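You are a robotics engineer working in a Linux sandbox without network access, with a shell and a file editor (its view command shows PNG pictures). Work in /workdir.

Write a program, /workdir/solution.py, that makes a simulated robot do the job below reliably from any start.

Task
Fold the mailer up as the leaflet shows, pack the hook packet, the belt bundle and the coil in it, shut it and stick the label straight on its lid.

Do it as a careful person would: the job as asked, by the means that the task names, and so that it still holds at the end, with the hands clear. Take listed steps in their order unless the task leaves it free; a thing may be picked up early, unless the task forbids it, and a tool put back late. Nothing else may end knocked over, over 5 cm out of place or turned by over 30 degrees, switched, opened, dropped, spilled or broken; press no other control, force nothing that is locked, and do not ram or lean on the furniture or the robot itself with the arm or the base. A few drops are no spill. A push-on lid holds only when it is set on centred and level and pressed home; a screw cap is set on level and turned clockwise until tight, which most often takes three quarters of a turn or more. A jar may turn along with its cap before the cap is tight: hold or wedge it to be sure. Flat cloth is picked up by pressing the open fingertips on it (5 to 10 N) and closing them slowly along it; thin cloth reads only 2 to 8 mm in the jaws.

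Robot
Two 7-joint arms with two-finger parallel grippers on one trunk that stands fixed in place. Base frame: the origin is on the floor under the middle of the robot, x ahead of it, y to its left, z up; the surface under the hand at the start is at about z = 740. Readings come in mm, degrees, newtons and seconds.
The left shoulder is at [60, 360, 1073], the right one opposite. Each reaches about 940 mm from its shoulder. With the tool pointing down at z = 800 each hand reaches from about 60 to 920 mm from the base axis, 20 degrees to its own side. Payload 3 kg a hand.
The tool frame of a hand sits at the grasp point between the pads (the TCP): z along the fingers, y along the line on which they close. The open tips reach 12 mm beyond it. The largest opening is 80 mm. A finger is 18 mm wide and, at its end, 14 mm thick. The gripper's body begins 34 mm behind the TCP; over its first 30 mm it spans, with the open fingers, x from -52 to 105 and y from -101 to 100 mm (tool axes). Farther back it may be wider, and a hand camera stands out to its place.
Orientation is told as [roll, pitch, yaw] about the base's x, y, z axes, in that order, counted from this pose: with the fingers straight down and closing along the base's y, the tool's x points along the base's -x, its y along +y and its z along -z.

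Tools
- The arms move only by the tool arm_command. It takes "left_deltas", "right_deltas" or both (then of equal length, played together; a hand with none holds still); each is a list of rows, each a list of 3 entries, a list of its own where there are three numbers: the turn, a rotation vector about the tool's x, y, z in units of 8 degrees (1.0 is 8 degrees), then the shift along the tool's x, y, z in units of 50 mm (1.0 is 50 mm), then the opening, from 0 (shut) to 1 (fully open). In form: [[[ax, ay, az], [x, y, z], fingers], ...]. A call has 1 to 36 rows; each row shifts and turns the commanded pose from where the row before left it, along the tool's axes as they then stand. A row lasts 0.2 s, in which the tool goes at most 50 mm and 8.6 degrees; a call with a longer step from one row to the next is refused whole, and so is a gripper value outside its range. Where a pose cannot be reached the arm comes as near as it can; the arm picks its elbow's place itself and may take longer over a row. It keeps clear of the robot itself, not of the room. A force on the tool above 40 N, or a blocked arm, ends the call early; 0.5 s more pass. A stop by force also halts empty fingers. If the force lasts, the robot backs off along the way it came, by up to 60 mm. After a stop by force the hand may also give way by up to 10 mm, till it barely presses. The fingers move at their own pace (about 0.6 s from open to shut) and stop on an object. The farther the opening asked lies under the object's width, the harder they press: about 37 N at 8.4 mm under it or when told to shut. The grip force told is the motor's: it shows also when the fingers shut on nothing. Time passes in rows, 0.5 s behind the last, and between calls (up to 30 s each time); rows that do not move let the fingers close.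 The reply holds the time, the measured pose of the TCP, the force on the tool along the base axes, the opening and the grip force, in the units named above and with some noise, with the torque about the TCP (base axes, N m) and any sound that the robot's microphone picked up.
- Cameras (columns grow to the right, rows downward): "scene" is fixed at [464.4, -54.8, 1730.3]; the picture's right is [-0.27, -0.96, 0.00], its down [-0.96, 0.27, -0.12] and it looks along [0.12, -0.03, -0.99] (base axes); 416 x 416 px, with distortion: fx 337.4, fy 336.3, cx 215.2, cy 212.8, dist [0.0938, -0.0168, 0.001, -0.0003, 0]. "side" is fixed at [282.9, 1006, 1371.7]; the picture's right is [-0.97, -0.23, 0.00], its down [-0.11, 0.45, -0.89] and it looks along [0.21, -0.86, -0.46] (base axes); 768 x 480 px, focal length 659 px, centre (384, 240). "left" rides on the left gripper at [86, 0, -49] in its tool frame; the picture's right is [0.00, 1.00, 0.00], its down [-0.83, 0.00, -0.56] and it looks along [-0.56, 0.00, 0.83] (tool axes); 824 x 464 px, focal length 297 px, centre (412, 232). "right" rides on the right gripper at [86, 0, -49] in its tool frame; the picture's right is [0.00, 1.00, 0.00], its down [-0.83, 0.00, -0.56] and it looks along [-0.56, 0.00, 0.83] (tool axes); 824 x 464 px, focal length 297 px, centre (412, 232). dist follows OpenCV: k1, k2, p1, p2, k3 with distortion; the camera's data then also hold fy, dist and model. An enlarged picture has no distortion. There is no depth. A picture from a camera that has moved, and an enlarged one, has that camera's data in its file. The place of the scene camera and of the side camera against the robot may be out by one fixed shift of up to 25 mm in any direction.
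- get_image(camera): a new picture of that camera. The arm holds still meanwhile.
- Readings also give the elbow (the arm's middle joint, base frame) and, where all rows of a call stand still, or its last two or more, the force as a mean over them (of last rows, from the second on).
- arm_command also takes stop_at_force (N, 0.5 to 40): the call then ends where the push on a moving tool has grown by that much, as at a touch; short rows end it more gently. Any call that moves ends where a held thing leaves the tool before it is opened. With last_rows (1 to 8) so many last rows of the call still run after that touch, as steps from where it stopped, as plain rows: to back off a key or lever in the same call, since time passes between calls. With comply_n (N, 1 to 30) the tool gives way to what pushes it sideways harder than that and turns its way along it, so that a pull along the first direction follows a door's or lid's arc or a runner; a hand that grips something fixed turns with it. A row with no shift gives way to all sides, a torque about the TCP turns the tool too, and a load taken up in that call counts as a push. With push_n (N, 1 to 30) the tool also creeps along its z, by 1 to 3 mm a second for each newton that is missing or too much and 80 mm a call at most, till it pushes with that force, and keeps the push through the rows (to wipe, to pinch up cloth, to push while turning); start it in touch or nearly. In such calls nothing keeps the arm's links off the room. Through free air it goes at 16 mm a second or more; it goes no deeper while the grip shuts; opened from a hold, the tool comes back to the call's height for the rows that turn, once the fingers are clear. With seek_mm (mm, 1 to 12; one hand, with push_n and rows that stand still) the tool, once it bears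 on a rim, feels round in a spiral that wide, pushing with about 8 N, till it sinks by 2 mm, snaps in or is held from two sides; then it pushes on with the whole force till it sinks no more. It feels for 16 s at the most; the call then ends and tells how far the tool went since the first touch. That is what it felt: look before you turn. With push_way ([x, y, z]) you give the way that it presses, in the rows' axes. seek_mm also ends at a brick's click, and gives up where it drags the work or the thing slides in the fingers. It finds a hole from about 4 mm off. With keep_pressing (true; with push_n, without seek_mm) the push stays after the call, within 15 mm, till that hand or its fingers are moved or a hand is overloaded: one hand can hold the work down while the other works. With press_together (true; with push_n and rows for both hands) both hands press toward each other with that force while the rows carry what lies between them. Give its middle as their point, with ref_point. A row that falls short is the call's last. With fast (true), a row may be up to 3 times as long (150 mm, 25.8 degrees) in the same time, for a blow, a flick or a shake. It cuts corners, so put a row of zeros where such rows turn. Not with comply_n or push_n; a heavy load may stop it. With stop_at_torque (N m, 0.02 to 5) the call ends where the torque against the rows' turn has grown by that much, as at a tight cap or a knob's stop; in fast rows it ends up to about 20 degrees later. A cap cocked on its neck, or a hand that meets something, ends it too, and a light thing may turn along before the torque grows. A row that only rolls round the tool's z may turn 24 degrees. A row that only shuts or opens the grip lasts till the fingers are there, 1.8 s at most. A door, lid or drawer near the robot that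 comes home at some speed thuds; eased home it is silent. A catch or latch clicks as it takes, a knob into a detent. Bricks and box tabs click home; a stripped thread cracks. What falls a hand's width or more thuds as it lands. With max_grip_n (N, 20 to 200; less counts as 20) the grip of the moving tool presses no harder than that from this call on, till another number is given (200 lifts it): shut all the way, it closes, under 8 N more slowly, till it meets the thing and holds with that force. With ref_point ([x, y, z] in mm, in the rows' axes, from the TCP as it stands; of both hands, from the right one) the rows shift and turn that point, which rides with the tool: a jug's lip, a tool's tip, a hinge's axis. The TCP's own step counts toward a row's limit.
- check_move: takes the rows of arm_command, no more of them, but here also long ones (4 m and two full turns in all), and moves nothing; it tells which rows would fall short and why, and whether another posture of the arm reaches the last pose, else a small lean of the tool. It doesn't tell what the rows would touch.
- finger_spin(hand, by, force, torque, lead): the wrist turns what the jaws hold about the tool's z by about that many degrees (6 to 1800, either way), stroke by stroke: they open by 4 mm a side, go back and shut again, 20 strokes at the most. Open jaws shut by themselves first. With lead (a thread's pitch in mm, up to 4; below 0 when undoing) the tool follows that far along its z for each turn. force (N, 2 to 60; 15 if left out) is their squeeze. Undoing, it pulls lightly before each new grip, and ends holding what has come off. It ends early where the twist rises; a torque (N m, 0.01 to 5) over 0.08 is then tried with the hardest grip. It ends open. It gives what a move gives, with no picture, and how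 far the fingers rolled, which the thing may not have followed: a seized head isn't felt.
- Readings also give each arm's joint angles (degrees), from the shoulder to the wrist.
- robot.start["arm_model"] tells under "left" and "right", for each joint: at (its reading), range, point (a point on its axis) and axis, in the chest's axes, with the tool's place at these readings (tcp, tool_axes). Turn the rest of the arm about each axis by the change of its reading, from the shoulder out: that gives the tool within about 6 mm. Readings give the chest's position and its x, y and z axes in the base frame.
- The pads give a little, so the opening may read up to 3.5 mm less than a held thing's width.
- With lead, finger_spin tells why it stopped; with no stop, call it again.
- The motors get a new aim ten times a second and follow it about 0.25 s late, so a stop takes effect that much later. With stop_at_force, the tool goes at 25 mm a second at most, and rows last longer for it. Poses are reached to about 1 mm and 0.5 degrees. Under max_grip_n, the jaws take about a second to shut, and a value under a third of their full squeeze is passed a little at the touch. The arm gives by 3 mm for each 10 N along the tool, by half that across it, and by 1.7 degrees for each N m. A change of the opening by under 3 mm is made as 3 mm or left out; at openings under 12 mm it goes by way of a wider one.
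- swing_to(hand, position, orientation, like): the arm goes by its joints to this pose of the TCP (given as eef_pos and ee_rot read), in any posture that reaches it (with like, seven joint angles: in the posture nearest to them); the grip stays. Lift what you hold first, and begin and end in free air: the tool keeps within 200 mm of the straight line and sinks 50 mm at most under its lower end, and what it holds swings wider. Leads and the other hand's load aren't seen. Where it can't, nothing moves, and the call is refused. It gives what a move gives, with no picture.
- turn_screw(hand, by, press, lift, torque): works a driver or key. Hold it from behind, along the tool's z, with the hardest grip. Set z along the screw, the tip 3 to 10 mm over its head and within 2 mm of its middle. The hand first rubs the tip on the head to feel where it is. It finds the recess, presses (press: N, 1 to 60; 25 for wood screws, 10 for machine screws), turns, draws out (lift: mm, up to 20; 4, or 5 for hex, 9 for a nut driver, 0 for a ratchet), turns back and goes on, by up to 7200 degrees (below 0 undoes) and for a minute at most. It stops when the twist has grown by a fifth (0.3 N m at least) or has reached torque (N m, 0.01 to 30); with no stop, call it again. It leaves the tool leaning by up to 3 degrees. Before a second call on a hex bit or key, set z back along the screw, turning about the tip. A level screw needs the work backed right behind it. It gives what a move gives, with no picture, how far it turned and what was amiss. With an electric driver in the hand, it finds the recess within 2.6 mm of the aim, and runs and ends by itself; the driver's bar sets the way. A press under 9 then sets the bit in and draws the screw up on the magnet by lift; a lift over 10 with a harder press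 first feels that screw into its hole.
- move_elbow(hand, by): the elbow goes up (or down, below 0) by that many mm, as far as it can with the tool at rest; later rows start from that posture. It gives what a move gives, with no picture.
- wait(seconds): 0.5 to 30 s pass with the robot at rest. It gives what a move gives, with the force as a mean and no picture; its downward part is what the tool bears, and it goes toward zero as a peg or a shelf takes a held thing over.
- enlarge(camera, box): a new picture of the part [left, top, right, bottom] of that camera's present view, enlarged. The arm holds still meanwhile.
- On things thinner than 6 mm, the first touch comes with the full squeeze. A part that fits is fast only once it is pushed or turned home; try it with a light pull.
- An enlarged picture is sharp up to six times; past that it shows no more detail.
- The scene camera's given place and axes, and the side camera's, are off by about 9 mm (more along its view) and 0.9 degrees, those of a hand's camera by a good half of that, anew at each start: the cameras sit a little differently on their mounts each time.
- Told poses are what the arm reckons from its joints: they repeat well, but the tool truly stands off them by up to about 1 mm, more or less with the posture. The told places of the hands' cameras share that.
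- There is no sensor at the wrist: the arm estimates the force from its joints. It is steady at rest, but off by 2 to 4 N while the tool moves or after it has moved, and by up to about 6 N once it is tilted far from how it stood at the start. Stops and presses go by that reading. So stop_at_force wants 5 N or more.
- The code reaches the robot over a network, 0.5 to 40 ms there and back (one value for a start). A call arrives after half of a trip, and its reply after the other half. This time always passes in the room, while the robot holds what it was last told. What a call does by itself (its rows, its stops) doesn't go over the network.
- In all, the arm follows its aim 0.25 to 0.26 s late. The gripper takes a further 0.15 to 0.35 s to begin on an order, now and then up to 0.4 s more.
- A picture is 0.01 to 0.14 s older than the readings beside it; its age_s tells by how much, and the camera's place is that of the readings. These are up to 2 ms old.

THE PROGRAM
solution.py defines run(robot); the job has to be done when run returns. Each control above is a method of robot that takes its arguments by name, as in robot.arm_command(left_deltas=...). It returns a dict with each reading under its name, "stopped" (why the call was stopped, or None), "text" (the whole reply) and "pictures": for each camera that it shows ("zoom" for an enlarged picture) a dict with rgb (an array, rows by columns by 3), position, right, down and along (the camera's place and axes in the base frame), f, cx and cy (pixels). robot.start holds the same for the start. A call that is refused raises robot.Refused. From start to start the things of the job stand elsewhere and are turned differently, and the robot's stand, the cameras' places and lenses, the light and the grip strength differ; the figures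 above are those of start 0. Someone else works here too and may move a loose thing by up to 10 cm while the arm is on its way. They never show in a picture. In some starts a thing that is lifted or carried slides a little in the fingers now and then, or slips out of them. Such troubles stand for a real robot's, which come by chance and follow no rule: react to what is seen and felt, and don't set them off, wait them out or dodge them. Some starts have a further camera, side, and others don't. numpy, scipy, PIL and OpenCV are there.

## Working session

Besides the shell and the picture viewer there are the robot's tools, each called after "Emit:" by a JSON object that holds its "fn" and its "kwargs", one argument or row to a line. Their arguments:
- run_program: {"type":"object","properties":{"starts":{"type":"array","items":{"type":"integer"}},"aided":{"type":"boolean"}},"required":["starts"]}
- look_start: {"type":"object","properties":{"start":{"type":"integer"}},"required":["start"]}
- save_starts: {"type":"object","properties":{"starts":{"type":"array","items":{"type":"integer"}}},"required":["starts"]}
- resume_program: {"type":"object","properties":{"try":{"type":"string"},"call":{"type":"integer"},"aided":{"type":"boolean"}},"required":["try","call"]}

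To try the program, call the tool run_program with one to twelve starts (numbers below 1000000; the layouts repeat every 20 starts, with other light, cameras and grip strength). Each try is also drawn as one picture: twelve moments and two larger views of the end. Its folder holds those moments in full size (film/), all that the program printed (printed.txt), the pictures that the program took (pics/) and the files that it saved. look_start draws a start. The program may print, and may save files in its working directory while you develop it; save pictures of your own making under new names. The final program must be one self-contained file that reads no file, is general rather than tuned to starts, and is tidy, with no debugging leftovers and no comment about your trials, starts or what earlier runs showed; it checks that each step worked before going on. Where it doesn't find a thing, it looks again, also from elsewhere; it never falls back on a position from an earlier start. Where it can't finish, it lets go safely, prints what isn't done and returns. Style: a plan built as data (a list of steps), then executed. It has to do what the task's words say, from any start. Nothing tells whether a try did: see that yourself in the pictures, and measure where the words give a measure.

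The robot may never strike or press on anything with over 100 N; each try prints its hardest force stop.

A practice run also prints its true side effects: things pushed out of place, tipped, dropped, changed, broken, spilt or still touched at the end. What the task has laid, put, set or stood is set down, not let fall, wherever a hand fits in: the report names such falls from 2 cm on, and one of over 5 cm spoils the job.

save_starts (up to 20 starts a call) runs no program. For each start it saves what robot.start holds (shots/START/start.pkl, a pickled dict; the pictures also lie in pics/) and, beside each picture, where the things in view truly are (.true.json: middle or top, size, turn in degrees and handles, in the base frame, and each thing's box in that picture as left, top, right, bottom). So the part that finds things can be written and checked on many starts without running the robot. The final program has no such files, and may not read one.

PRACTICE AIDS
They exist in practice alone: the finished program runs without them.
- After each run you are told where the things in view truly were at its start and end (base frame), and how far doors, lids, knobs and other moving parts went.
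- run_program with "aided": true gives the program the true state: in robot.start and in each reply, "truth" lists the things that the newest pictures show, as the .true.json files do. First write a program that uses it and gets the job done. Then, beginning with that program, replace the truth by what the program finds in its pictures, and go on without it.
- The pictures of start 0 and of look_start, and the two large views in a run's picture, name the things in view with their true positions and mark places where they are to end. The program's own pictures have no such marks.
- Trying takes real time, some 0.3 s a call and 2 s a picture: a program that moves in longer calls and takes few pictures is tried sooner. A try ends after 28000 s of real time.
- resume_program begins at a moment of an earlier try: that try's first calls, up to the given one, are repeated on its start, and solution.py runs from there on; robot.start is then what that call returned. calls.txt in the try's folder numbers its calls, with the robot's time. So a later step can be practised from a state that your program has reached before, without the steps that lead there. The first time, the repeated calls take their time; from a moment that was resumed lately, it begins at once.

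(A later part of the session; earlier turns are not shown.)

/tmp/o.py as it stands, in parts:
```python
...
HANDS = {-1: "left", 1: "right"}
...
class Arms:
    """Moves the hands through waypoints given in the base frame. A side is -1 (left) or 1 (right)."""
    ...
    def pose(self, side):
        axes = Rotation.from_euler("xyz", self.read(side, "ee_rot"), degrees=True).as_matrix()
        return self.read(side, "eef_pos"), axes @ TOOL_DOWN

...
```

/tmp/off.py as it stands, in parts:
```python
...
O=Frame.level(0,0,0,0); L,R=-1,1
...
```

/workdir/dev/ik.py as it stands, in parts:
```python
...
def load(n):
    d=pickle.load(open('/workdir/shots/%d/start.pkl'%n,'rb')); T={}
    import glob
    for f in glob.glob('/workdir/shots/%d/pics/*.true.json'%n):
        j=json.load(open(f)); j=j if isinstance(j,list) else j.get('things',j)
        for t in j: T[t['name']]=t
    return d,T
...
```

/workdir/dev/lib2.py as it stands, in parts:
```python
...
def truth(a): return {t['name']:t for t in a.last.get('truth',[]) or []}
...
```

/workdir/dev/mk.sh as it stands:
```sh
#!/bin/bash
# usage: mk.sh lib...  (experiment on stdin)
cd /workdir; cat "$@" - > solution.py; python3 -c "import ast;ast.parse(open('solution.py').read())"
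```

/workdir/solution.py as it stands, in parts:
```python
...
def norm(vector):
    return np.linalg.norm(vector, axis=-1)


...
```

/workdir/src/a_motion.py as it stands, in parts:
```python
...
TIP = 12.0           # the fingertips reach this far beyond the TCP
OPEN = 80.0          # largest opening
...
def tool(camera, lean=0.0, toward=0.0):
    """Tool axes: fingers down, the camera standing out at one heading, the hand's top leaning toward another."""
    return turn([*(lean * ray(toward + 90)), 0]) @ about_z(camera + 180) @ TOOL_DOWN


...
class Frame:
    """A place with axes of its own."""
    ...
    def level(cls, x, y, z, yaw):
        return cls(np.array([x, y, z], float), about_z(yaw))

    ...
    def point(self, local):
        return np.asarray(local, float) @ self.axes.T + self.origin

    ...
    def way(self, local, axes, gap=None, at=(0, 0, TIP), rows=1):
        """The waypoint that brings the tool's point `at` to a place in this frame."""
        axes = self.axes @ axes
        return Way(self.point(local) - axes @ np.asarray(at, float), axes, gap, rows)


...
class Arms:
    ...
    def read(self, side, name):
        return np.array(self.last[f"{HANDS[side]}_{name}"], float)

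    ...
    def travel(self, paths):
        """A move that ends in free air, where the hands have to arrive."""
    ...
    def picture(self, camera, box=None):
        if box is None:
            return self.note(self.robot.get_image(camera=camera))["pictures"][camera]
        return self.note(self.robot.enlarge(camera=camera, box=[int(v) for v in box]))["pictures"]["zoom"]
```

View /workdir/dev/all0.png

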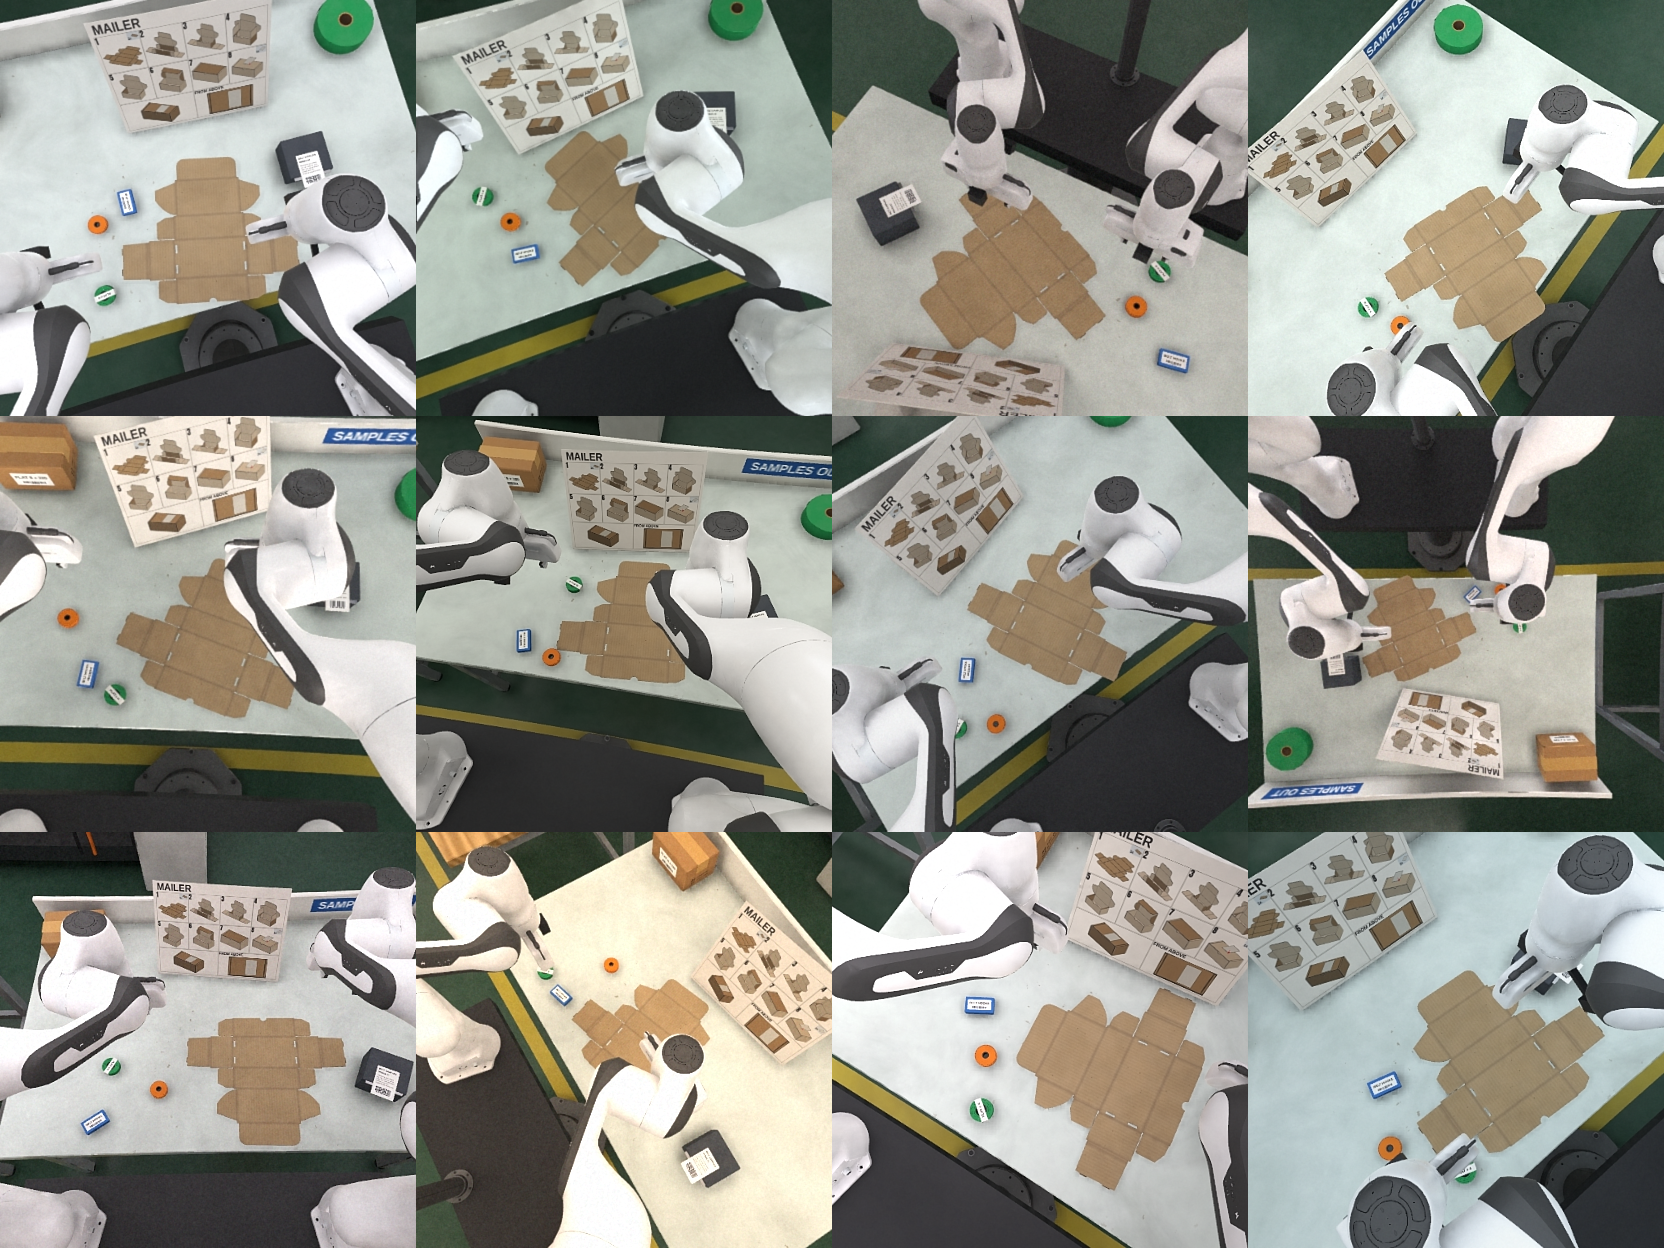

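View /workdir/dev/all1.png

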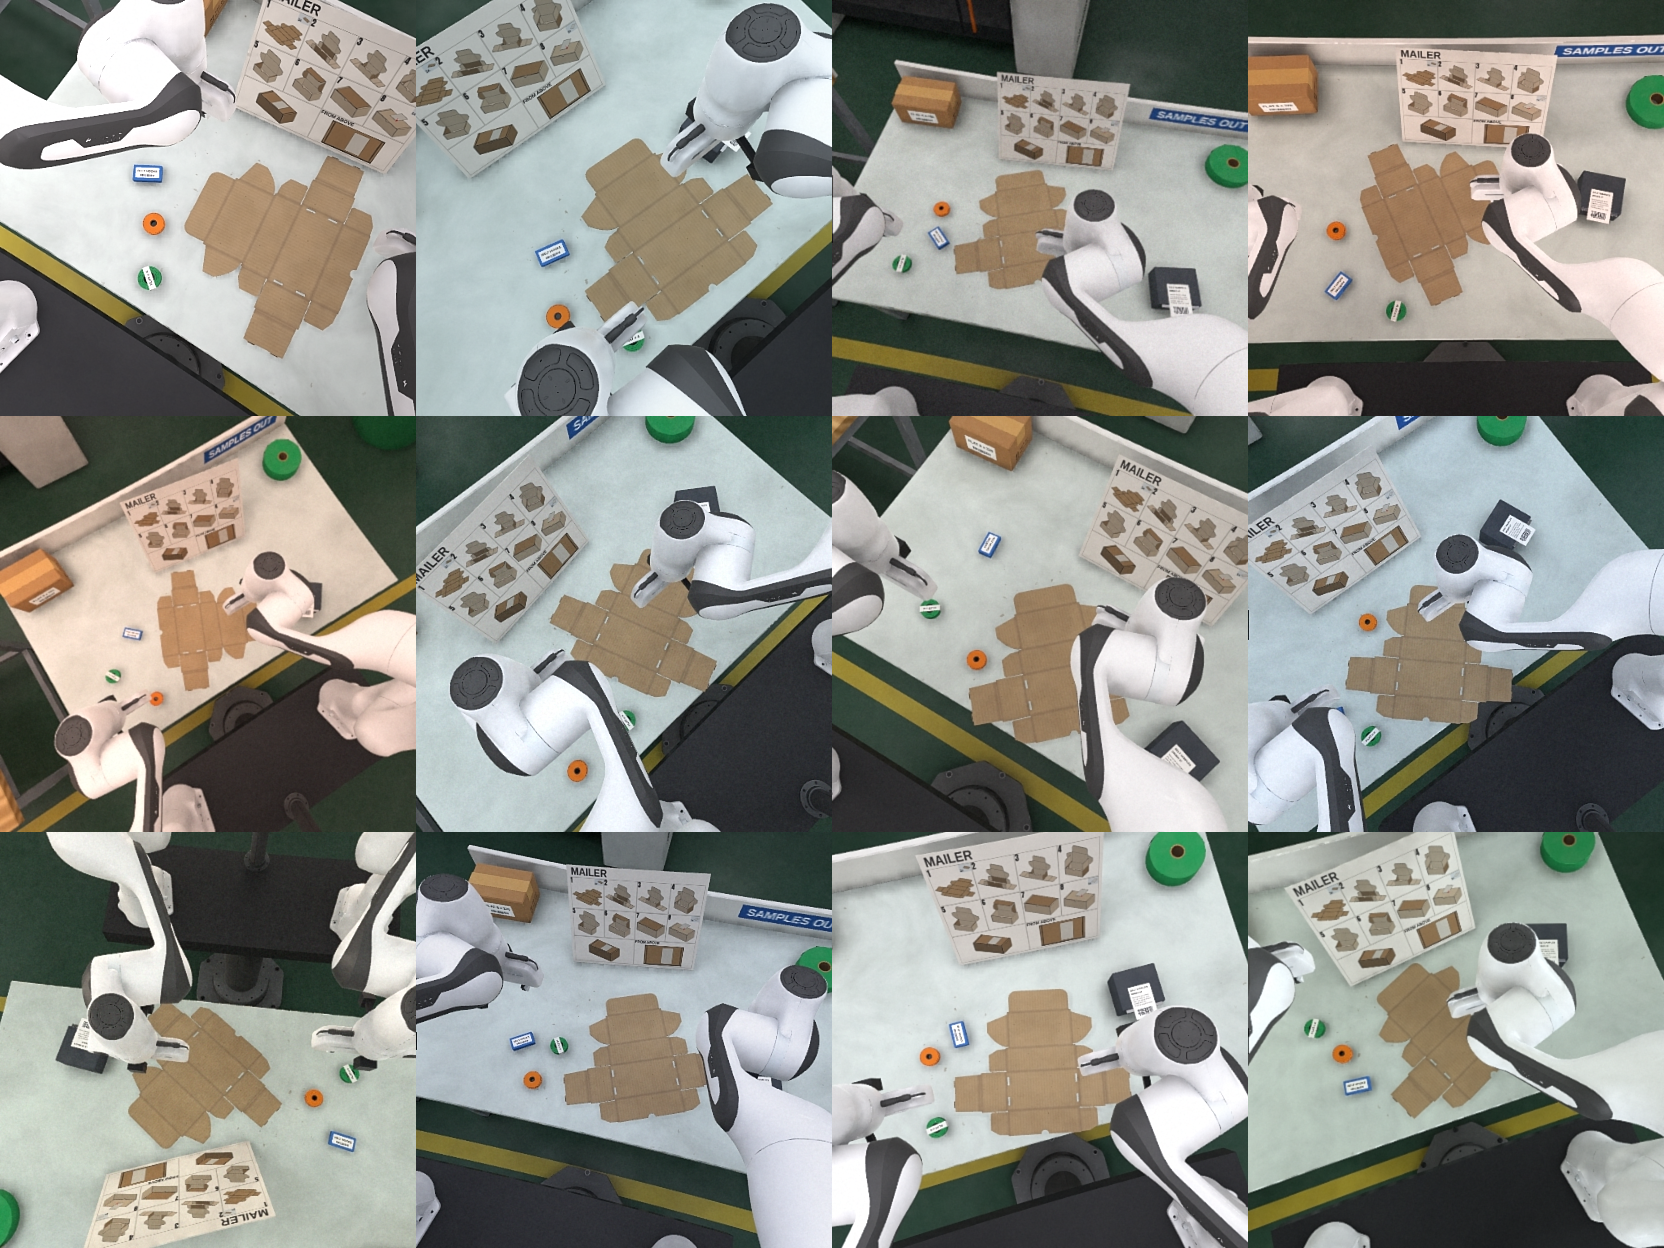

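```bash
cd /workdir && df -h . | tail -1; cat src/a_motion.py src/b_model.py dev/ik.py - > /tmp/o.py <<'E'
for n in range(20):
    d,T=load(n); A=Arms.__new__(Arms); A.last=d; o=''
    for s in HANDS:
        p,ax=A.pose(s); c=d['pictures'][HANDS[s]]
        o+=' %s %s f%.0f %s %s'%(((np.array(c['position'])-p)@ax).round().astype(int).tolist(),(np.array(c['along'])@ax).round(2).tolist(),c['f'],c['rgb'].shape[:2],'D' if 'dist' in c else '')
    print(n,o,np.round(d['chest position']).tolist(),[k for k in d['pictures'] if k not in('left','right')],A.pose(-1)[0].round().tolist(),A.pose(1)[0].round().tolist())
print(d.keys()); print({k:v for k,v in d['pictures']['left'].items() if k!='rgb'}); print([k for k in T if not k.startswith('mailer')])
E
python3 /tmp/o.py; ls runs/070_start0 runs/070_start0/pics | head -30; cat dev/coll.py
```

```text
/dev/vda        252G  1.9G   80G   3% /
0  [87, 0, -50] [-0.56, 0.0, 0.83] f297 (464, 824)  [87, 0, -48] [-0.56, 0.0, 0.83] f297 (464, 824)  [0.0, 0.0, 1073.0] ['scene', 'side'] [508.0, 268.0, 1023.0] [483.0, -207.0, 1040.0]
1  [86, -1, -50] [-0.56, 0.0, 0.83] f297 (464, 824)  [87, -1, -48] [-0.56, 0.0, 0.83] f297 (464, 824)  [-0.0, -0.0, 1073.0] ['scene', 'side'] [656.0, 226.0, 1042.0] [493.0, -199.0, 994.0]
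2  [87, -1, -50] [-0.56, -0.0, 0.83] f297 (464, 824)  [87, 0, -48] [-0.56, -0.0, 0.83] f297 (464, 824)  [-0.0, -0.0, 1073.0] ['scene', 'side'] [431.0, 280.0, 994.0] [479.0, -76.0, 1006.0]
3  [87, 1, -50] [-0.56, 0.0, 0.83] f297 (464, 824)  [86, 1, -48] [-0.56, 0.0, 0.83] f297 (464, 824)  [-0.0, -0.0, 1073.0] ['scene', 'side'] [498.0, 322.0, 1024.0] [504.0, -190.0, 1072.0]
4  [85, -1, -50] [-0.56, -0.0, 0.83] f297 (464, 824)  [86, -1, -48] [-0.56, -0.0, 0.83] f297 (464, 824)  [0.0, -0.0, 1073.0] ['scene', 'side'] [634.0, 262.0, 1068.0] [655.0, -200.0, 1025.0]
5  [84, 0, -50] [-0.56, -0.0, 0.83] f297 (464, 824)  [85, -1, -48] [-0.56, -0.0, 0.83] f297 (464, 824)  [-0.0, 0.0, 1073.0] ['scene', 'side'] [544.0, 183.0, 1013.0] [498.0, -248.0, 998.0]
6  [87, 1, -50] [-0.56, -0.0, 0.83] f297 (464, 824)  [86, 1, -48] [-0.56, -0.0, 0.83] f297 (464, 824)  [-0.0, -0.0, 1073.0] ['scene', 'side'] [513.0, 290.0, 1020.0] [519.0, -232.0, 1002.0]
7  [87, 0, -50] [-0.56, 0.0, 0.83] f297 (464, 824)  [87, 0, -48] [-0.56, 0.0, 0.83] f297 (464, 824)  [-0.0, 0.0, 1073.0] ['scene', 'side'] [500.0, 265.0, 1047.0] [574.0, -176.0, 1004.0]
8  [87, -1, -51] [-0.56, 0.0, 0.83] f297 (464, 824)  [87, 0, -48] [-0.56, 0.0, 0.83] f297 (464, 824)  [0.0, 0.0, 1073.0] ['scene', 'side'] [493.0, 180.0, 1077.0] [601.0, -349.0, 1054.0]
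9  [85, 0, -50] [-0.56, 0.0, 0.83] f297 (464, 824)  [85, -1, -48] [-0.56, -0.0, 0.83] f297 (464, 824)  [-0.0, -0.0, 1073.0] ['scene', 'side'] [373.0, 394.0, 1032.0] [479.0, -78.0, 1014.0]
10  [86, -1, -50] [-0.56, -0.0, 0.83] f297 (464, 824)  [86, -1, -48] [-0.56, -0.0, 0.83] f297 (464, 824)  [-0.0, -0.0, 1073.0] ['scene', 'side'] [610.0, 200.0, 1025.0] [548.0, -311.0, 1014.0]
11  [86, -1, -50] [-0.56, 0.0, 0.83] f297 (464, 824)  [87, -1, -48] [-0.56, 0.0, 0.83] f297 (464, 824)  [-0.0, -0.0, 1073.0] ['scene', 'side'] [409.0, 330.0, 1079.0] [544.0, -36.0, 1083.0]
12  [87, 0, -50] [-0.56, 0.0, 0.83] f297 (464, 824)  [87, 0, -48] [-0.56, 0.0, 0.83] f297 (464, 824)  [0.0, -0.0, 1073.0] ['scene', 'side'] [446.0, 452.0, 1052.0] [483.0, -48.0, 1016.0]
13  [87, 0, -50] [-0.56, -0.0, 0.83] f297 (464, 824)  [87, 1, -48] [-0.56, -0.0, 0.83] f297 (464, 824)  [-0.0, 0.0, 1073.0] ['scene', 'side'] [488.0, 459.0, 1039.0] [528.0, -116.0, 1063.0]
14  [87, 0, -51] [-0.56, 0.0, 0.83] f297 (464, 824)  [87, 0, -48] [-0.56, 0.0, 0.83] f297 (464, 824)  [-0.0, -0.0, 1073.0] ['scene', 'side'] [453.0, 290.0, 1003.0] [544.0, -225.0, 989.0]
15  [87, 1, -50] [-0.56, -0.0, 0.83] f297 (464, 824)  [86, 1, -48] [-0.56, -0.0, 0.83] f297 (464, 824)  [0.0, -0.0, 1073.0] ['scene', 'side'] [480.0, 326.0, 1040.0] [482.0, -59.0, 979.0]
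16  [87, -1, -50] [-0.56, 0.0, 0.83] f297 (464, 824)  [87, 0, -48] [-0.56, -0.0, 0.83] f297 (464, 824)  [-0.0, 0.0, 1073.0] ['scene', 'side'] [515.0, 302.0, 1071.0] [646.0, -174.0, 1012.0]
17  [87, 1, -50] [-0.56, -0.0, 0.83] f297 (464, 824)  [86, 1, -48] [-0.56, 0.0, 0.83] f297 (464, 824)  [0.0, 0.0, 1073.0] ['scene', 'side'] [486.0, 392.0, 1028.0] [523.0, -40.0, 977.0]
18  [87, -1, -50] [-0.56, 0.0, 0.83] f297 (464, 824)  [87, 0, -48] [-0.56, 0.0, 0.83] f297 (464, 824)  [-0.0, 0.0, 1073.0] ['scene', 'side'] [570.0, 242.0, 1079.0] [621.0, -214.0, 1050.0]
19  [86, -1, -50] [-0.56, -0.0, 0.83] f297 (464, 824)  [87, -1, -48] [-0.56, -0.0, 0.83] f297 (464, 824)  [0.0, -0.0, 1073.0] ['scene', 'side'] [594.0, 185.0, 1047.0] [569.0, -396.0, 1024.0]
dict_keys(['stopped', 'text', 'time', 'left_eef_pos', 'left_ee_rot', 'left_contact_force', 'left_wrist_torque', 'left_width', 'left_gripper_force', 'left_joint angles', 'left_elbow', 'right_eef_pos', 'right_ee_rot', 'right_contact_force', 'right_wrist_torque', 'right_width', 'right_gripper_force', 'right_joint angles', 'right_elbow', 'chest position', 'chest axes', 'pictures', 'arm_model'])
{'position': array([ 508.1,  184.1, 1097.3]), 'right': array([ 1.e-04,  1.e+00, -3.e-04]), 'down': array([0.8261, 0.    , 0.5636]), 'along': array([ 5.636e-01, -3.000e-04, -8.261e-01]), 'f': 296.7, 'cx': 412.0, 'cy': 232.0, 'age_s': 0.033}
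['hook packet', 'belt bundle', 'coil', 'label', 'label feeder']
runs/070_start0:
a.png
b.png
c32.png
c40.png
c48.png
c60.png
calls.txt
d.png
e.png
f.png
film
film.png
pics
printed.txt
solution.py

runs/070_start0/pics:
342_zoom.json
342_zoom.png
345_zoom.json
345_zoom.png
347_zoom.json
347_zoom.png
349_zoom.json
349_zoom.png
351_zoom.json
351_zoom.png
353_zoom.json
353_zoom.png
# offline clearance check: exec after a_motion+b_model
def _box(x0,x1,y0,y1,z0,z1,d=3.):
    g=np.stack(np.meshgrid(*[np.linspace(a,b,max(2,int(abs(b-a)/d)+1)) for a,b in((x0,x1),(y0,y1),(z0,z1))],indexing='ij'),-1)
    m=np.zeros(g.shape[:3],bool); m[[0,-1]]=m[:,[0,-1]]=m[:,:,[0,-1]]=True
    return g[m]
_fin=np.vstack([_box(-9,9,0,14,-6,12,1.5)]+[_box(-9.5,9.5,0,np.interp(-z,[6,24],[14,26]),z,z,1.5) for z in np.arange(-34,-6,1.5)])
_th=np.radians(np.arange(0,360,5))
_fix={'body':_box(-31,31,-101,101,-100,-34),'block':_box(-50,-24,-18,18,-100,-45),'cam':_box(70,105,-14,14,-75,-36),
 'wrist':np.vstack([np.c_[48*np.cos(_th),48*np.sin(_th),0*_th+z] for z in np.arange(-260,-100,4)])}
def hand(w,gap):
    P=dict(_fix); P['f+']=_fin+[0,gap/2,0]; P['f-']=(_fin+[0,gap/2,0])*[1,-1,1]
    return {k:p@w.axes.T+w.point for k,p in P.items()}
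def pdist(panel,folds,P):
    Rm,sh=folded(panel,folds); q=(P-sh)@Rm; o=np.array(PANELS[panel][3],float); e=np.roll(o,-1,0)-o
    keep=np.all((q[:,:2]>o.min(0)-25)&(q[:,:2]<o.max(0)+25),1)&(abs(q[:,2])<25); q=q[keep]
    if not len(q): return 25
    d=q[:,None,:2]-o; t=np.clip((d*e).sum(-1)/(e*e).sum(-1),0,1); dd=norm(d-t[...,None]*e).min(1)
    cr=((o[:,1]>q[:,None,1])!=(np.roll(o,-1,0)[:,1]>q[:,None,1]))&(d[...,0]<d[...,1]*e[:,0]/np.where(e[:,1]==0,1e-9,e[:,1]))
    ins=cr.sum(1)%2==1; h=np.maximum(abs(q[:,2]-1.5)-1.5,0)
    return np.where(ins,np.where(h==0,-np.minimum(dd,30),h),np.hypot(dd,h)).min()
def clear(w,gap,folds,F=None,lim=8,other=None):
    out=[]; H=hand(w,gap)
    for k,P in H.items():
        if P[:,2].min()-(F.origin[2] if F and F.origin[2]>100 else 0)<lim: out.append('%s/table %.0f'%(k,P[:,2].min()))
        Q=F.local(P) if F else P
        for p in PANELS:
            d=pdist(p,folds,Q)
            if d<lim: out.append('%s/%s %.0f'%(k,p if isinstance(p,str) else p[0].replace(' ','')+'LR'[p[1]>0],d))
    if other:
        from scipy.spatial import cKDTree
        out.append('hands %.0f'%cKDTree(np.vstack(list(hand(*other).values()))).query(np.vstack(list(H.values()))[::3])[0].min())
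    return ', '.join(out)
O=Frame.level(0,0,0,0); L,R=-1,1
```

```bash
cd /workdir && cat > dev/rec.py <<'E'
import pickle,os,time,sys
from PIL import Image
class Rec:
    """dev proxy: counts calls, keeps truth, saves pictures"""
    def __init__(self,robot,first=0):
        self.r=robot; self.start=robot.start; self.Refused=robot.Refused; self.n=first; self.tag='start'; self.truth={}; self.pics=0; self.last=dict(robot.start); self.keep(robot.start)
    def keep(self,reply):
        self.last.update(reply)
        for t in reply.get('truth') or []: self.truth[t['name']]=dict(t,at=reply['time'])
    def __getattr__(self,name):
        f=getattr(self.r,name)
        def call(**k):
            self.n+=1; reply=f(**k); self.keep(reply)
            if name in('get_image','enlarge'):
                self.pics+=1; os.makedirs('v',exist_ok=True)
                pic=list(reply['pictures'].values())[0]
                pickle.dump(dict(pic=pic,camera=k['camera'],tag=self.tag,truth=dict(self.truth),last={k:v for k,v in self.last.items() if k not in('pictures','arm_model','truth')}),open('v/%04d_%s.pkl'%(self.n,self.tag.replace(' ','_')),'wb'))
            return reply
        return call
E
dev/mk.sh src/a_motion.py src/b_model.py dev/rec.py <<'E'
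def lookout(frame,target,camera,tilt,distance):
    axes=tool(camera,34-tilt,camera+180)
    return frame.way(target,axes,OPEN,at=np.array([86,0,-49])+distance*np.array([-.56,0,.83]))
def run(robot):
    t0=time.time(); robot=Rec(robot); a=Arms(robot); O=Frame.level(0,0,740.4,0)
    for f in [lambda s: lookout(O,(520,-s*130,0),-s*90,22,420), lambda s: lookout(O,(420,-s*190,0),0,25,400), lambda s: lookout(O,(620,-s*190,0),180,25,420)]:
        try: a.travel({s:[f(s)] for s in HANDS})
        except Failed as e: print(e)
        print([a.read(s,'joint angles').round().astype(int).tolist() for s in HANDS])
        for s in HANDS: a.picture(HANDS[s])
    a.travel({-1:[O.way((400,420,200),tool(90))],1:[O.way((250,-60,150),tool(-90),0)]})
    for x in (200,180,150):
        d=a.aim[1][1].T@(O.point((x,-60,TIP+40))-a.aim[1][0])/50; e=a.aim[1][1].T@np.array([0,0,-10])/50
        print(x,robot.check_move(right_deltas=[[[0,0,0],d.tolist(),0]]+[[[0,0,0],e.tolist(),0]]*7)['text'][:300])
    print('real',t0%1000,time.time()-t0,a.last['time'],os.cpu_count())
E
```

```text
(no output)
```

Emit:
{"fn": "run_program", "kwargs": {
  "starts": [13,2,9],
  "aided": true
}}

```text
start 13: the program crashed; ended at 4 s after 2 calls; force stops 0; side effects: none; picture: runs/071_start13/film.png
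truly, at the start (base frame, mm): mailer middle [554.0, 147.0, 741.0], turned -156.0 degrees; hook packet middle [368.0, 350.0, 748.0], turned -36.0 degrees; mailer inside top [556.0, 143.0, 743.0], turned -156.0 degrees; belt bundle middle [297.0, 188.0, 748.0], turned 166.0 degrees; coil middle [526.0, 367.0, 748.0], turned -145.0 degrees; label middle [577.0, -378.0, 815.0], turned -102.0 degrees; mailer right lid wing middle [517.0, -61.0, 741.0], turned to 0.0 degrees (shut 90.0, open 0.0); mailer tuck flap middle [658.0, -90.0, 741.0], turned to -0.0 degrees (shut 90.0, open 0.0); mailer lid middle [625.0, -14.0, 741.0], turned to -0.0 degrees (shut 90.0, open 0.0); mailer right back ear middle [476.0, 17.0, 741.0], turned to 0.0 degrees (shut 90.0, open 0.0); mailer back wall middle [590.0, 65.0, 741.0], turned to -0.0 degrees (shut 90.0, open 0.0); mailer left front ear middle [633.0, 276.0, 741.0], turned to -0.0 degrees (shut 90.0, open 0.0); mailer front wall middle [519.0, 227.0, 741.0], turned to 0.0 degrees (shut 90.0, open 0.0); mailer right outer wall middle [428.0, 91.0, 741.0], turned to -0.0 degrees (shut 90.0, open 0.0); mailer right wall top middle [393.0, 76.0, 741.0], turned to 0.0 degrees (shut 90.0, open 0.0); label feeder middle [614.0, -386.0, 777.0], turned -102.0 degrees
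truly, at the end (base frame, mm): mailer middle [554.0, 147.0, 741.0], turned -156.0 degrees; hook packet middle [368.0, 350.0, 748.0], turned -36.0 degrees; mailer inside top [556.0, 143.0, 743.0], turned -156.0 degrees; belt bundle middle [297.0, 188.0, 748.0], turned 166.0 degrees; coil middle [526.0, 367.0, 748.0], turned -145.0 degrees; label middle [577.0, -378.0, 815.0], turned -102.0 degrees; mailer front wall middle [519.0, 227.0, 741.0], turned to 0.0 degrees (shut 90.0, open 0.0); mailer right front ear middle [406.0, 177.0, 741.0], turned to -0.0 degrees (shut 90.0, open 0.0); label feeder middle [614.0, -386.0, 777.0], turned -102.0 degrees; mailer left front ear middle [633.0, 276.0, 741.0], turned to -0.0 degrees (shut 90.0, open 0.0); mailer right lid wing middle [517.0, -61.0, 741.0], turned to 0.0 degrees (shut 90.0, open 0.0); mailer right outer wall middle [428.0, 91.0, 741.0], turned to -0.0 degrees (shut 90.0, open 0.0); mailer left outer wall middle [681.0, 202.0, 741.0], turned to -0.0 degrees (shut 90.0, open 0.0); mailer back wall middle [590.0, 65.0, 741.0], turned to -0.0 degrees (shut 90.0, open 0.0); mailer tuck flap middle [658.0, -90.0, 741.0], turned to -0.0 degrees (shut 90.0, open 0.0); mailer right wall top middle [393.0, 76.0, 741.0], turned to 0.0 degrees (shut 90.0, open 0.0)
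truly, parts that move: mailer right lid wing turns from 90 (shut) to 0 (open) degrees: 0 at the start, 0 to 0 on the way, 0 at the end; mailer tuck flap turns from 90 (shut) to 0 (open) degrees: -0 at the start, -0 to -0 on the way, -0 at the end; mailer lid turns from 90 (shut) to 0 (open) degrees: -0 at the start, -0 to -0 on the way, -0 at the end; mailer right back ear turns from 90 (shut) to 0 (open) degrees: 0 at the start, 0 to 0 on the way, 0 at the end; mailer back wall turns from 90 (shut) to 0 (open) degrees: -0 at the start, -0 to -0 on the way, -0 at the end; mailer left front ear turns from 90 (shut) to 0 (open) degrees: -0 at the start, -0 to -0 on the way, -0 at the end; mailer front wall turns from 90 (shut) to 0 (open) degrees: 0 at the start, 0 to 0 on the way, 0 at the end; mailer right outer wall turns from 90 (shut) to 0 (open) degrees: -0 at the start, -0 to -0 on the way, -0 at the end
[[9, -8, 12, 128, -10, 65, -64], [20, -8, 1, 128, -12, 65, -63]]
Traceback (most recent call last):
  File "solution.py", line 330, in run
    for s in HANDS: a.picture(HANDS[s])
                    ~~~~~~~~~^^^^^^^^^^
  File "solution.py", line 234, in picture
    return self.note(self.robot.get_image(camera=camera))["pictures"][camera]
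                     ~~~~~~~~~~~~~~~~~~~~^^^^^^^^^^^^^^^
  File "solution.py", line 314, in call
    self.n+=1; reply=f(**k); self.keep(reply)
                             ~~~~~~~~~^^^^^^^
  File "solution.py", line 310, in keep
    for t in reply.get('truth') or []: self.truth[t['name']]=dict(t,at=reply['time'])
                                                                       ~~~~~^^^^^^^^
KeyError: 'time'

start 2: the program crashed; ended at 4 s after 2 calls; force stops 0; side effects: none; picture: runs/071_start2/film.png
truly, at the start (base frame, mm): mailer middle [483.0, 18.0, 741.0], turned -113.0 degrees; hook packet middle [561.0, 451.0, 748.0], turned 102.0 degrees; mailer inside top [487.0, 16.0, 743.0], turned -113.0 degrees; belt bundle middle [370.0, 338.0, 748.0], turned -117.0 degrees; coil middle [482.0, 321.0, 748.0], turned 93.0 degrees; label middle [527.0, -330.0, 815.0], turned -123.0 degrees; mailer right outer wall middle [429.0, -109.0, 741.0], turned to -0.0 degrees (shut 90.0, open 0.0); mailer right back ear middle [514.0, -130.0, 741.0], turned to 0.0 degrees (shut 90.0, open 0.0); mailer left front ear middle [452.0, 166.0, 741.0], turned to -0.0 degrees (shut 90.0, open 0.0); mailer right wall top middle [414.0, -144.0, 741.0], turned to 0.0 degrees (shut 90.0, open 0.0); mailer back wall middle [565.0, -17.0, 741.0], turned to -0.0 degrees (shut 90.0, open 0.0); mailer right front ear middle [354.0, -62.0, 741.0], turned to -0.0 degrees (shut 90.0, open 0.0); mailer left inner wall middle [567.0, 214.0, 741.0], turned to 0.0 degrees (shut 90.0, open 0.0); mailer right inner wall middle [399.0, -178.0, 741.0], turned to 0.0 degrees (shut 90.0, open 0.0); mailer left wall top middle [552.0, 180.0, 741.0], turned to 0.0 degrees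 (shut 90.0, open 0.0); mailer right lid wing middle [598.0, -159.0, 741.0], turned to 0.0 degrees (shut 90.0, open 0.0)
truly, at the end (base frame, mm): mailer middle [483.0, 18.0, 741.0], turned -113.0 degrees; hook packet middle [561.0, 451.0, 748.0], turned 102.0 degrees; mailer inside top [487.0, 16.0, 743.0], turned -113.0 degrees; belt bundle middle [370.0, 338.0, 748.0], turned -117.0 degrees; coil middle [482.0, 321.0, 748.0], turned 93.0 degrees; label middle [527.0, -330.0, 815.0], turned -123.0 degrees; label feeder middle [559.0, -351.0, 777.0], turned -123.0 degrees; mailer left inner wall middle [567.0, 214.0, 741.0], turned to 0.0 degrees (shut 90.0, open 0.0); mailer left wall top middle [552.0, 180.0, 741.0], turned to 0.0 degrees (shut 90.0, open 0.0); mailer left outer wall middle [537.0, 145.0, 741.0], turned to -0.0 degrees (shut 90.0, open 0.0); mailer left front ear middle [452.0, 166.0, 741.0], turned to -0.0 degrees (shut 90.0, open 0.0); mailer right back ear middle [514.0, -130.0, 741.0], turned to 0.0 degrees (shut 90.0, open 0.0); mailer right lid wing middle [598.0, -159.0, 741.0], turned to 0.0 degrees (shut 90.0, open 0.0); mailer right inner wall middle [399.0, -178.0, 741.0], turned to 0.0 degrees (shut 90.0, open 0.0); mailer right wall top middle [414.0, -144.0, 741.0], turned to 0.0 degrees (shut 90.0, open 0.0); mailer right outer wall middle [429.0, -109.0, 741.0], turned to -0.0 degrees (shut 90.0, open 0.0)
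truly, parts that move: mailer right outer wall turns from 90 (shut) to 0 (open) degrees: -0 at the start, -0 to -0 on the way, -0 at the end; mailer right back ear turns from 90 (shut) to 0 (open) degrees: 0 at the start, 0 to 0 on the way, 0 at the end; mailer left front ear turns from 90 (shut) to 0 (open) degrees: -0 at the start, -0 to -0 on the way, -0 at the end; mailer right wall top turns from 90 (shut) to 0 (open) degrees: 0 at the start, 0 to 0 on the way, 0 at the end; mailer back wall turns from 90 (shut) to 0 (open) degrees: -0 at the start, -0 to -0 on the way, -0 at the end; mailer right front ear turns from 90 (shut) to 0 (open) degrees: -0 at the start, -0 to -0 on the way, -0 at the end; mailer left inner wall turns from 90 (shut) to 0 (open) degrees: 0 at the start, 0 to 0 on the way, 0 at the end; mailer right inner wall turns from 90 (shut) to 0 (open) degrees: 0 at the start, 0 to 0 on the way, 0 at the end
[[17, -8, 4, 128, -12, 65, -63], [26, -8, -4, 128, -13, 65, -63]]
Traceback (most recent call last):
  File "solution.py", line 330, in run
    for s in HANDS: a.picture(HANDS[s])
                    ~~~~~~~~~^^^^^^^^^^
  File "solution.py", line 234, in picture
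    return self.note(self.robot.get_image(camera=camera))["pictures"][camera]
                     ~~~~~~~~~~~~~~~~~~~~^^^^^^^^^^^^^^^
  File "solution.py", line 314, in call
    self.n+=1; reply=f(**k); self.keep(reply)
                             ~~~~~~~~~^^^^^^^
  File "solution.py", line 310, in keep
    for t in reply.get('truth') or []: self.truth[t['name']]=dict(t,at=reply['time'])
                                                                       ~~~~~^^^^^^^^
KeyError: 'time'

start 9: the program crashed; ended at 4 s after 2 calls; force stops 0; side effects: none; picture: runs/071_start9/film.png
truly, at the start (base frame, mm): mailer middle [485.0, 62.0, 741.0], turned -72.0 degrees; hook packet middle [373.0, 372.0, 748.0], turned -75.0 degrees; mailer inside top [489.0, 63.0, 743.0], turned -72.0 degrees; belt bundle middle [370.0, 476.0, 748.0], turned 135.0 degrees; coil middle [577.0, 380.0, 748.0], turned -95.0 degrees; label middle [460.0, -316.0, 815.0], turned -93.0 degrees; mailer right front ear middle [441.0, -83.0, 741.0], turned to -0.0 degrees (shut 90.0, open 0.0); mailer right outer wall middle [528.0, -69.0, 741.0], turned to -0.0 degrees (shut 90.0, open 0.0); mailer right wall top middle [540.0, -105.0, 741.0], turned to 0.0 degrees (shut 90.0, open 0.0); mailer right inner wall middle [552.0, -140.0, 741.0], turned to 0.0 degrees (shut 90.0, open 0.0); mailer front wall middle [401.0, 34.0, 741.0], turned to 0.0 degrees (shut 90.0, open 0.0); mailer right back ear middle [607.0, -28.0, 741.0], turned to 0.0 degrees (shut 90.0, open 0.0); mailer left inner wall middle [417.0, 264.0, 741.0], turned to 0.0 degrees (shut 90.0, open 0.0); mailer back wall middle [569.0, 90.0, 741.0], turned to -0.0 degrees (shut 90.0, open 0.0);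 label feeder middle [498.0, -318.0, 777.0], turned -93.0 degrees; mailer left wall top middle [429.0, 229.0, 741.0], turned to 0.0 degrees (shut 90.0, open 0.0)
truly, at the end (base frame, mm): mailer middle [485.0, 62.0, 741.0], turned -72.0 degrees; hook packet middle [373.0, 372.0, 748.0], turned -75.0 degrees; mailer inside top [489.0, 63.0, 743.0], turned -72.0 degrees; belt bundle middle [370.0, 476.0, 748.0], turned 135.0 degrees; coil middle [577.0, 380.0, 748.0], turned -95.0 degrees; label middle [460.0, -316.0, 815.0], turned -93.0 degrees; label feeder middle [498.0, -318.0, 777.0], turned -93.0 degrees; mailer left back ear middle [528.0, 207.0, 741.0], turned to 0.0 degrees (shut 90.0, open 0.0); mailer left outer wall middle [441.0, 193.0, 741.0], turned to -0.0 degrees (shut 90.0, open 0.0); mailer right inner wall middle [552.0, -140.0, 741.0], turned to 0.0 degrees (shut 90.0, open 0.0); mailer left wall top middle [429.0, 229.0, 741.0], turned to 0.0 degrees (shut 90.0, open 0.0); mailer left lid wing middle [614.0, 229.0, 741.0], turned to 0.0 degrees (shut 90.0, open 0.0); mailer left inner wall middle [417.0, 264.0, 741.0], turned to 0.0 degrees (shut 90.0, open 0.0); mailer right wall top middle [540.0, -105.0, 741.0], turned to 0.0 degrees (shut 90.0, open 0.0); mailer back wall middle [569.0, 90.0, 741.0], turned to -0.0 degrees (shut 90.0, open 0.0); mailer right outer wall middle [528.0, -69.0, 741.0], turned to -0.0 degrees (shut 90.0, open 0.0)
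truly, parts that move: mailer right front ear turns from 90 (shut) to 0 (open) degrees: -0 at the start, -0 to -0 on the way, -0 at the end; mailer right outer wall turns from 90 (shut) to 0 (open) degrees: -0 at the start, -0 to -0 on the way, -0 at the end; mailer right wall top turns from 90 (shut) to 0 (open) degrees: 0 at the start, 0 to 0 on the way, 0 at the end; mailer right inner wall turns from 90 (shut) to 0 (open) degrees: 0 at the start, 0 to 0 on the way, 0 at the end; mailer front wall turns from 90 (shut) to 0 (open) degrees: 0 at the start, 0 to 0 on the way, 0 at the end; mailer right back ear turns from 90 (shut) to 0 (open) degrees: 0 at the start, 0 to 0 on the way, 0 at the end; mailer left inner wall turns from 90 (shut) to 0 (open) degrees: 0 at the start, 0 to 0 on the way, 0 at the end; mailer back wall turns from 90 (shut) to 0 (open) degrees: -0 at the start, -0 to -0 on the way, -0 at the end
[[12, -8, 10, 128, -11, 64, -64], [26, -8, -4, 128, -13, 65, -62]]
Traceback (most recent call last):
  File "solution.py", line 330, in run
    for s in HANDS: a.picture(HANDS[s])
                    ~~~~~~~~~^^^^^^^^^^
  File "solution.py", line 234, in picture
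    return self.note(self.robot.get_image(camera=camera))["pictures"][camera]
                     ~~~~~~~~~~~~~~~~~~~~^^^^^^^^^^^^^^^
  File "solution.py", line 314, in call
    self.n+=1; reply=f(**k); self.keep(reply)
                             ~~~~~~~~~^^^^^^^
  File "solution.py", line 310, in keep
    for t in reply.get('truth') or []: self.truth[t['name']]=dict(t,at=reply['time'])
                                                                       ~~~~~^^^^^^^^
KeyError: 'time'
```

```bash
cd /workdir; ls runs | tail -3
```

```text
071_start13
071_start2
071_start9
```

```bash
cd /workdir && sed -i "s/at=reply\['time'\]/at=self.last['time']/" dev/rec.py solution.py && cat > dev/fake.py <<'E'
"""kinematic stand-in: python3 dev/fake.py [start] runs solution.py without the simulator"""
import pickle,sys,runpy,os,numpy as np
from scipy.spatial.transform import Rotation as Ro
D=np.diag([-1.,1,-1])
class Fake:
    FAKE=True
    class Refused(Exception): pass
    def __init__(s,n):
        s.start=pickle.load(open('/workdir/shots/%d/start.pkl'%n,'rb')); s.s={k:v for k,v in s.start.items() if k not in('pictures','arm_model')}; s.log=[]
    def reply(s,dt): s.s['time']+=dt; return dict(s.s,text='heard: click, click',stopped=None)
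    def pose(s,h): return np.array(s.s[h+'_eef_pos'],float),Ro.from_euler('xyz',s.s[h+'_ee_rot'],degrees=True).as_matrix()@D
    def arm_command(s,**k):
        for h in('left','right'):
            rows=k.get(h+'_deltas')
            if not rows: continue
            assert len(rows)<=36; p,A=s.pose(h); n=len(rows)
            for r,t,g in rows:
                assert np.linalg.norm(t)<=1.0001 and np.linalg.norm(r)<=8.6/8,(r,t)
                p=p+A@np.array(t)*50; A=A@Ro.from_rotvec(np.array(r)*8,degrees=True).as_matrix()
            s.s[h+'_eef_pos']=p; s.s[h+'_ee_rot']=Ro.from_matrix(A@D).as_euler('xyz',degrees=True); s.s[h+'_width']=g*80
        return s.reply(n*.2+.5)
    def swing_to(s,hand,position,orientation,like=None): s.s[hand+'_eef_pos']=position; s.s[hand+'_ee_rot']=orientation; return s.reply(2.6)
    def wait(s,seconds): return s.reply(seconds)
    def check_move(s,**k): return dict(text='ok')
    def get_image(s,camera): return dict(text='',stopped=None,pictures={camera:s.start['pictures'][camera]})
    def enlarge(s,camera,box): return dict(text='',stopped=None,pictures={'zoom':s.start['pictures'][camera]})
if __name__=='__main__':
    os.makedirs('/tmp/fake',exist_ok=True); os.chdir('/tmp/fake')
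    runpy.run_path('/workdir/solution.py')['run'](Fake(int(sys.argv[1]) if sys.argv[1:] else 0))
E
python3 dev/fake.py 13 | tail -2
```

```text
150 ok
real 116.0410795211792 0.09868216514587402 16.6 2
```

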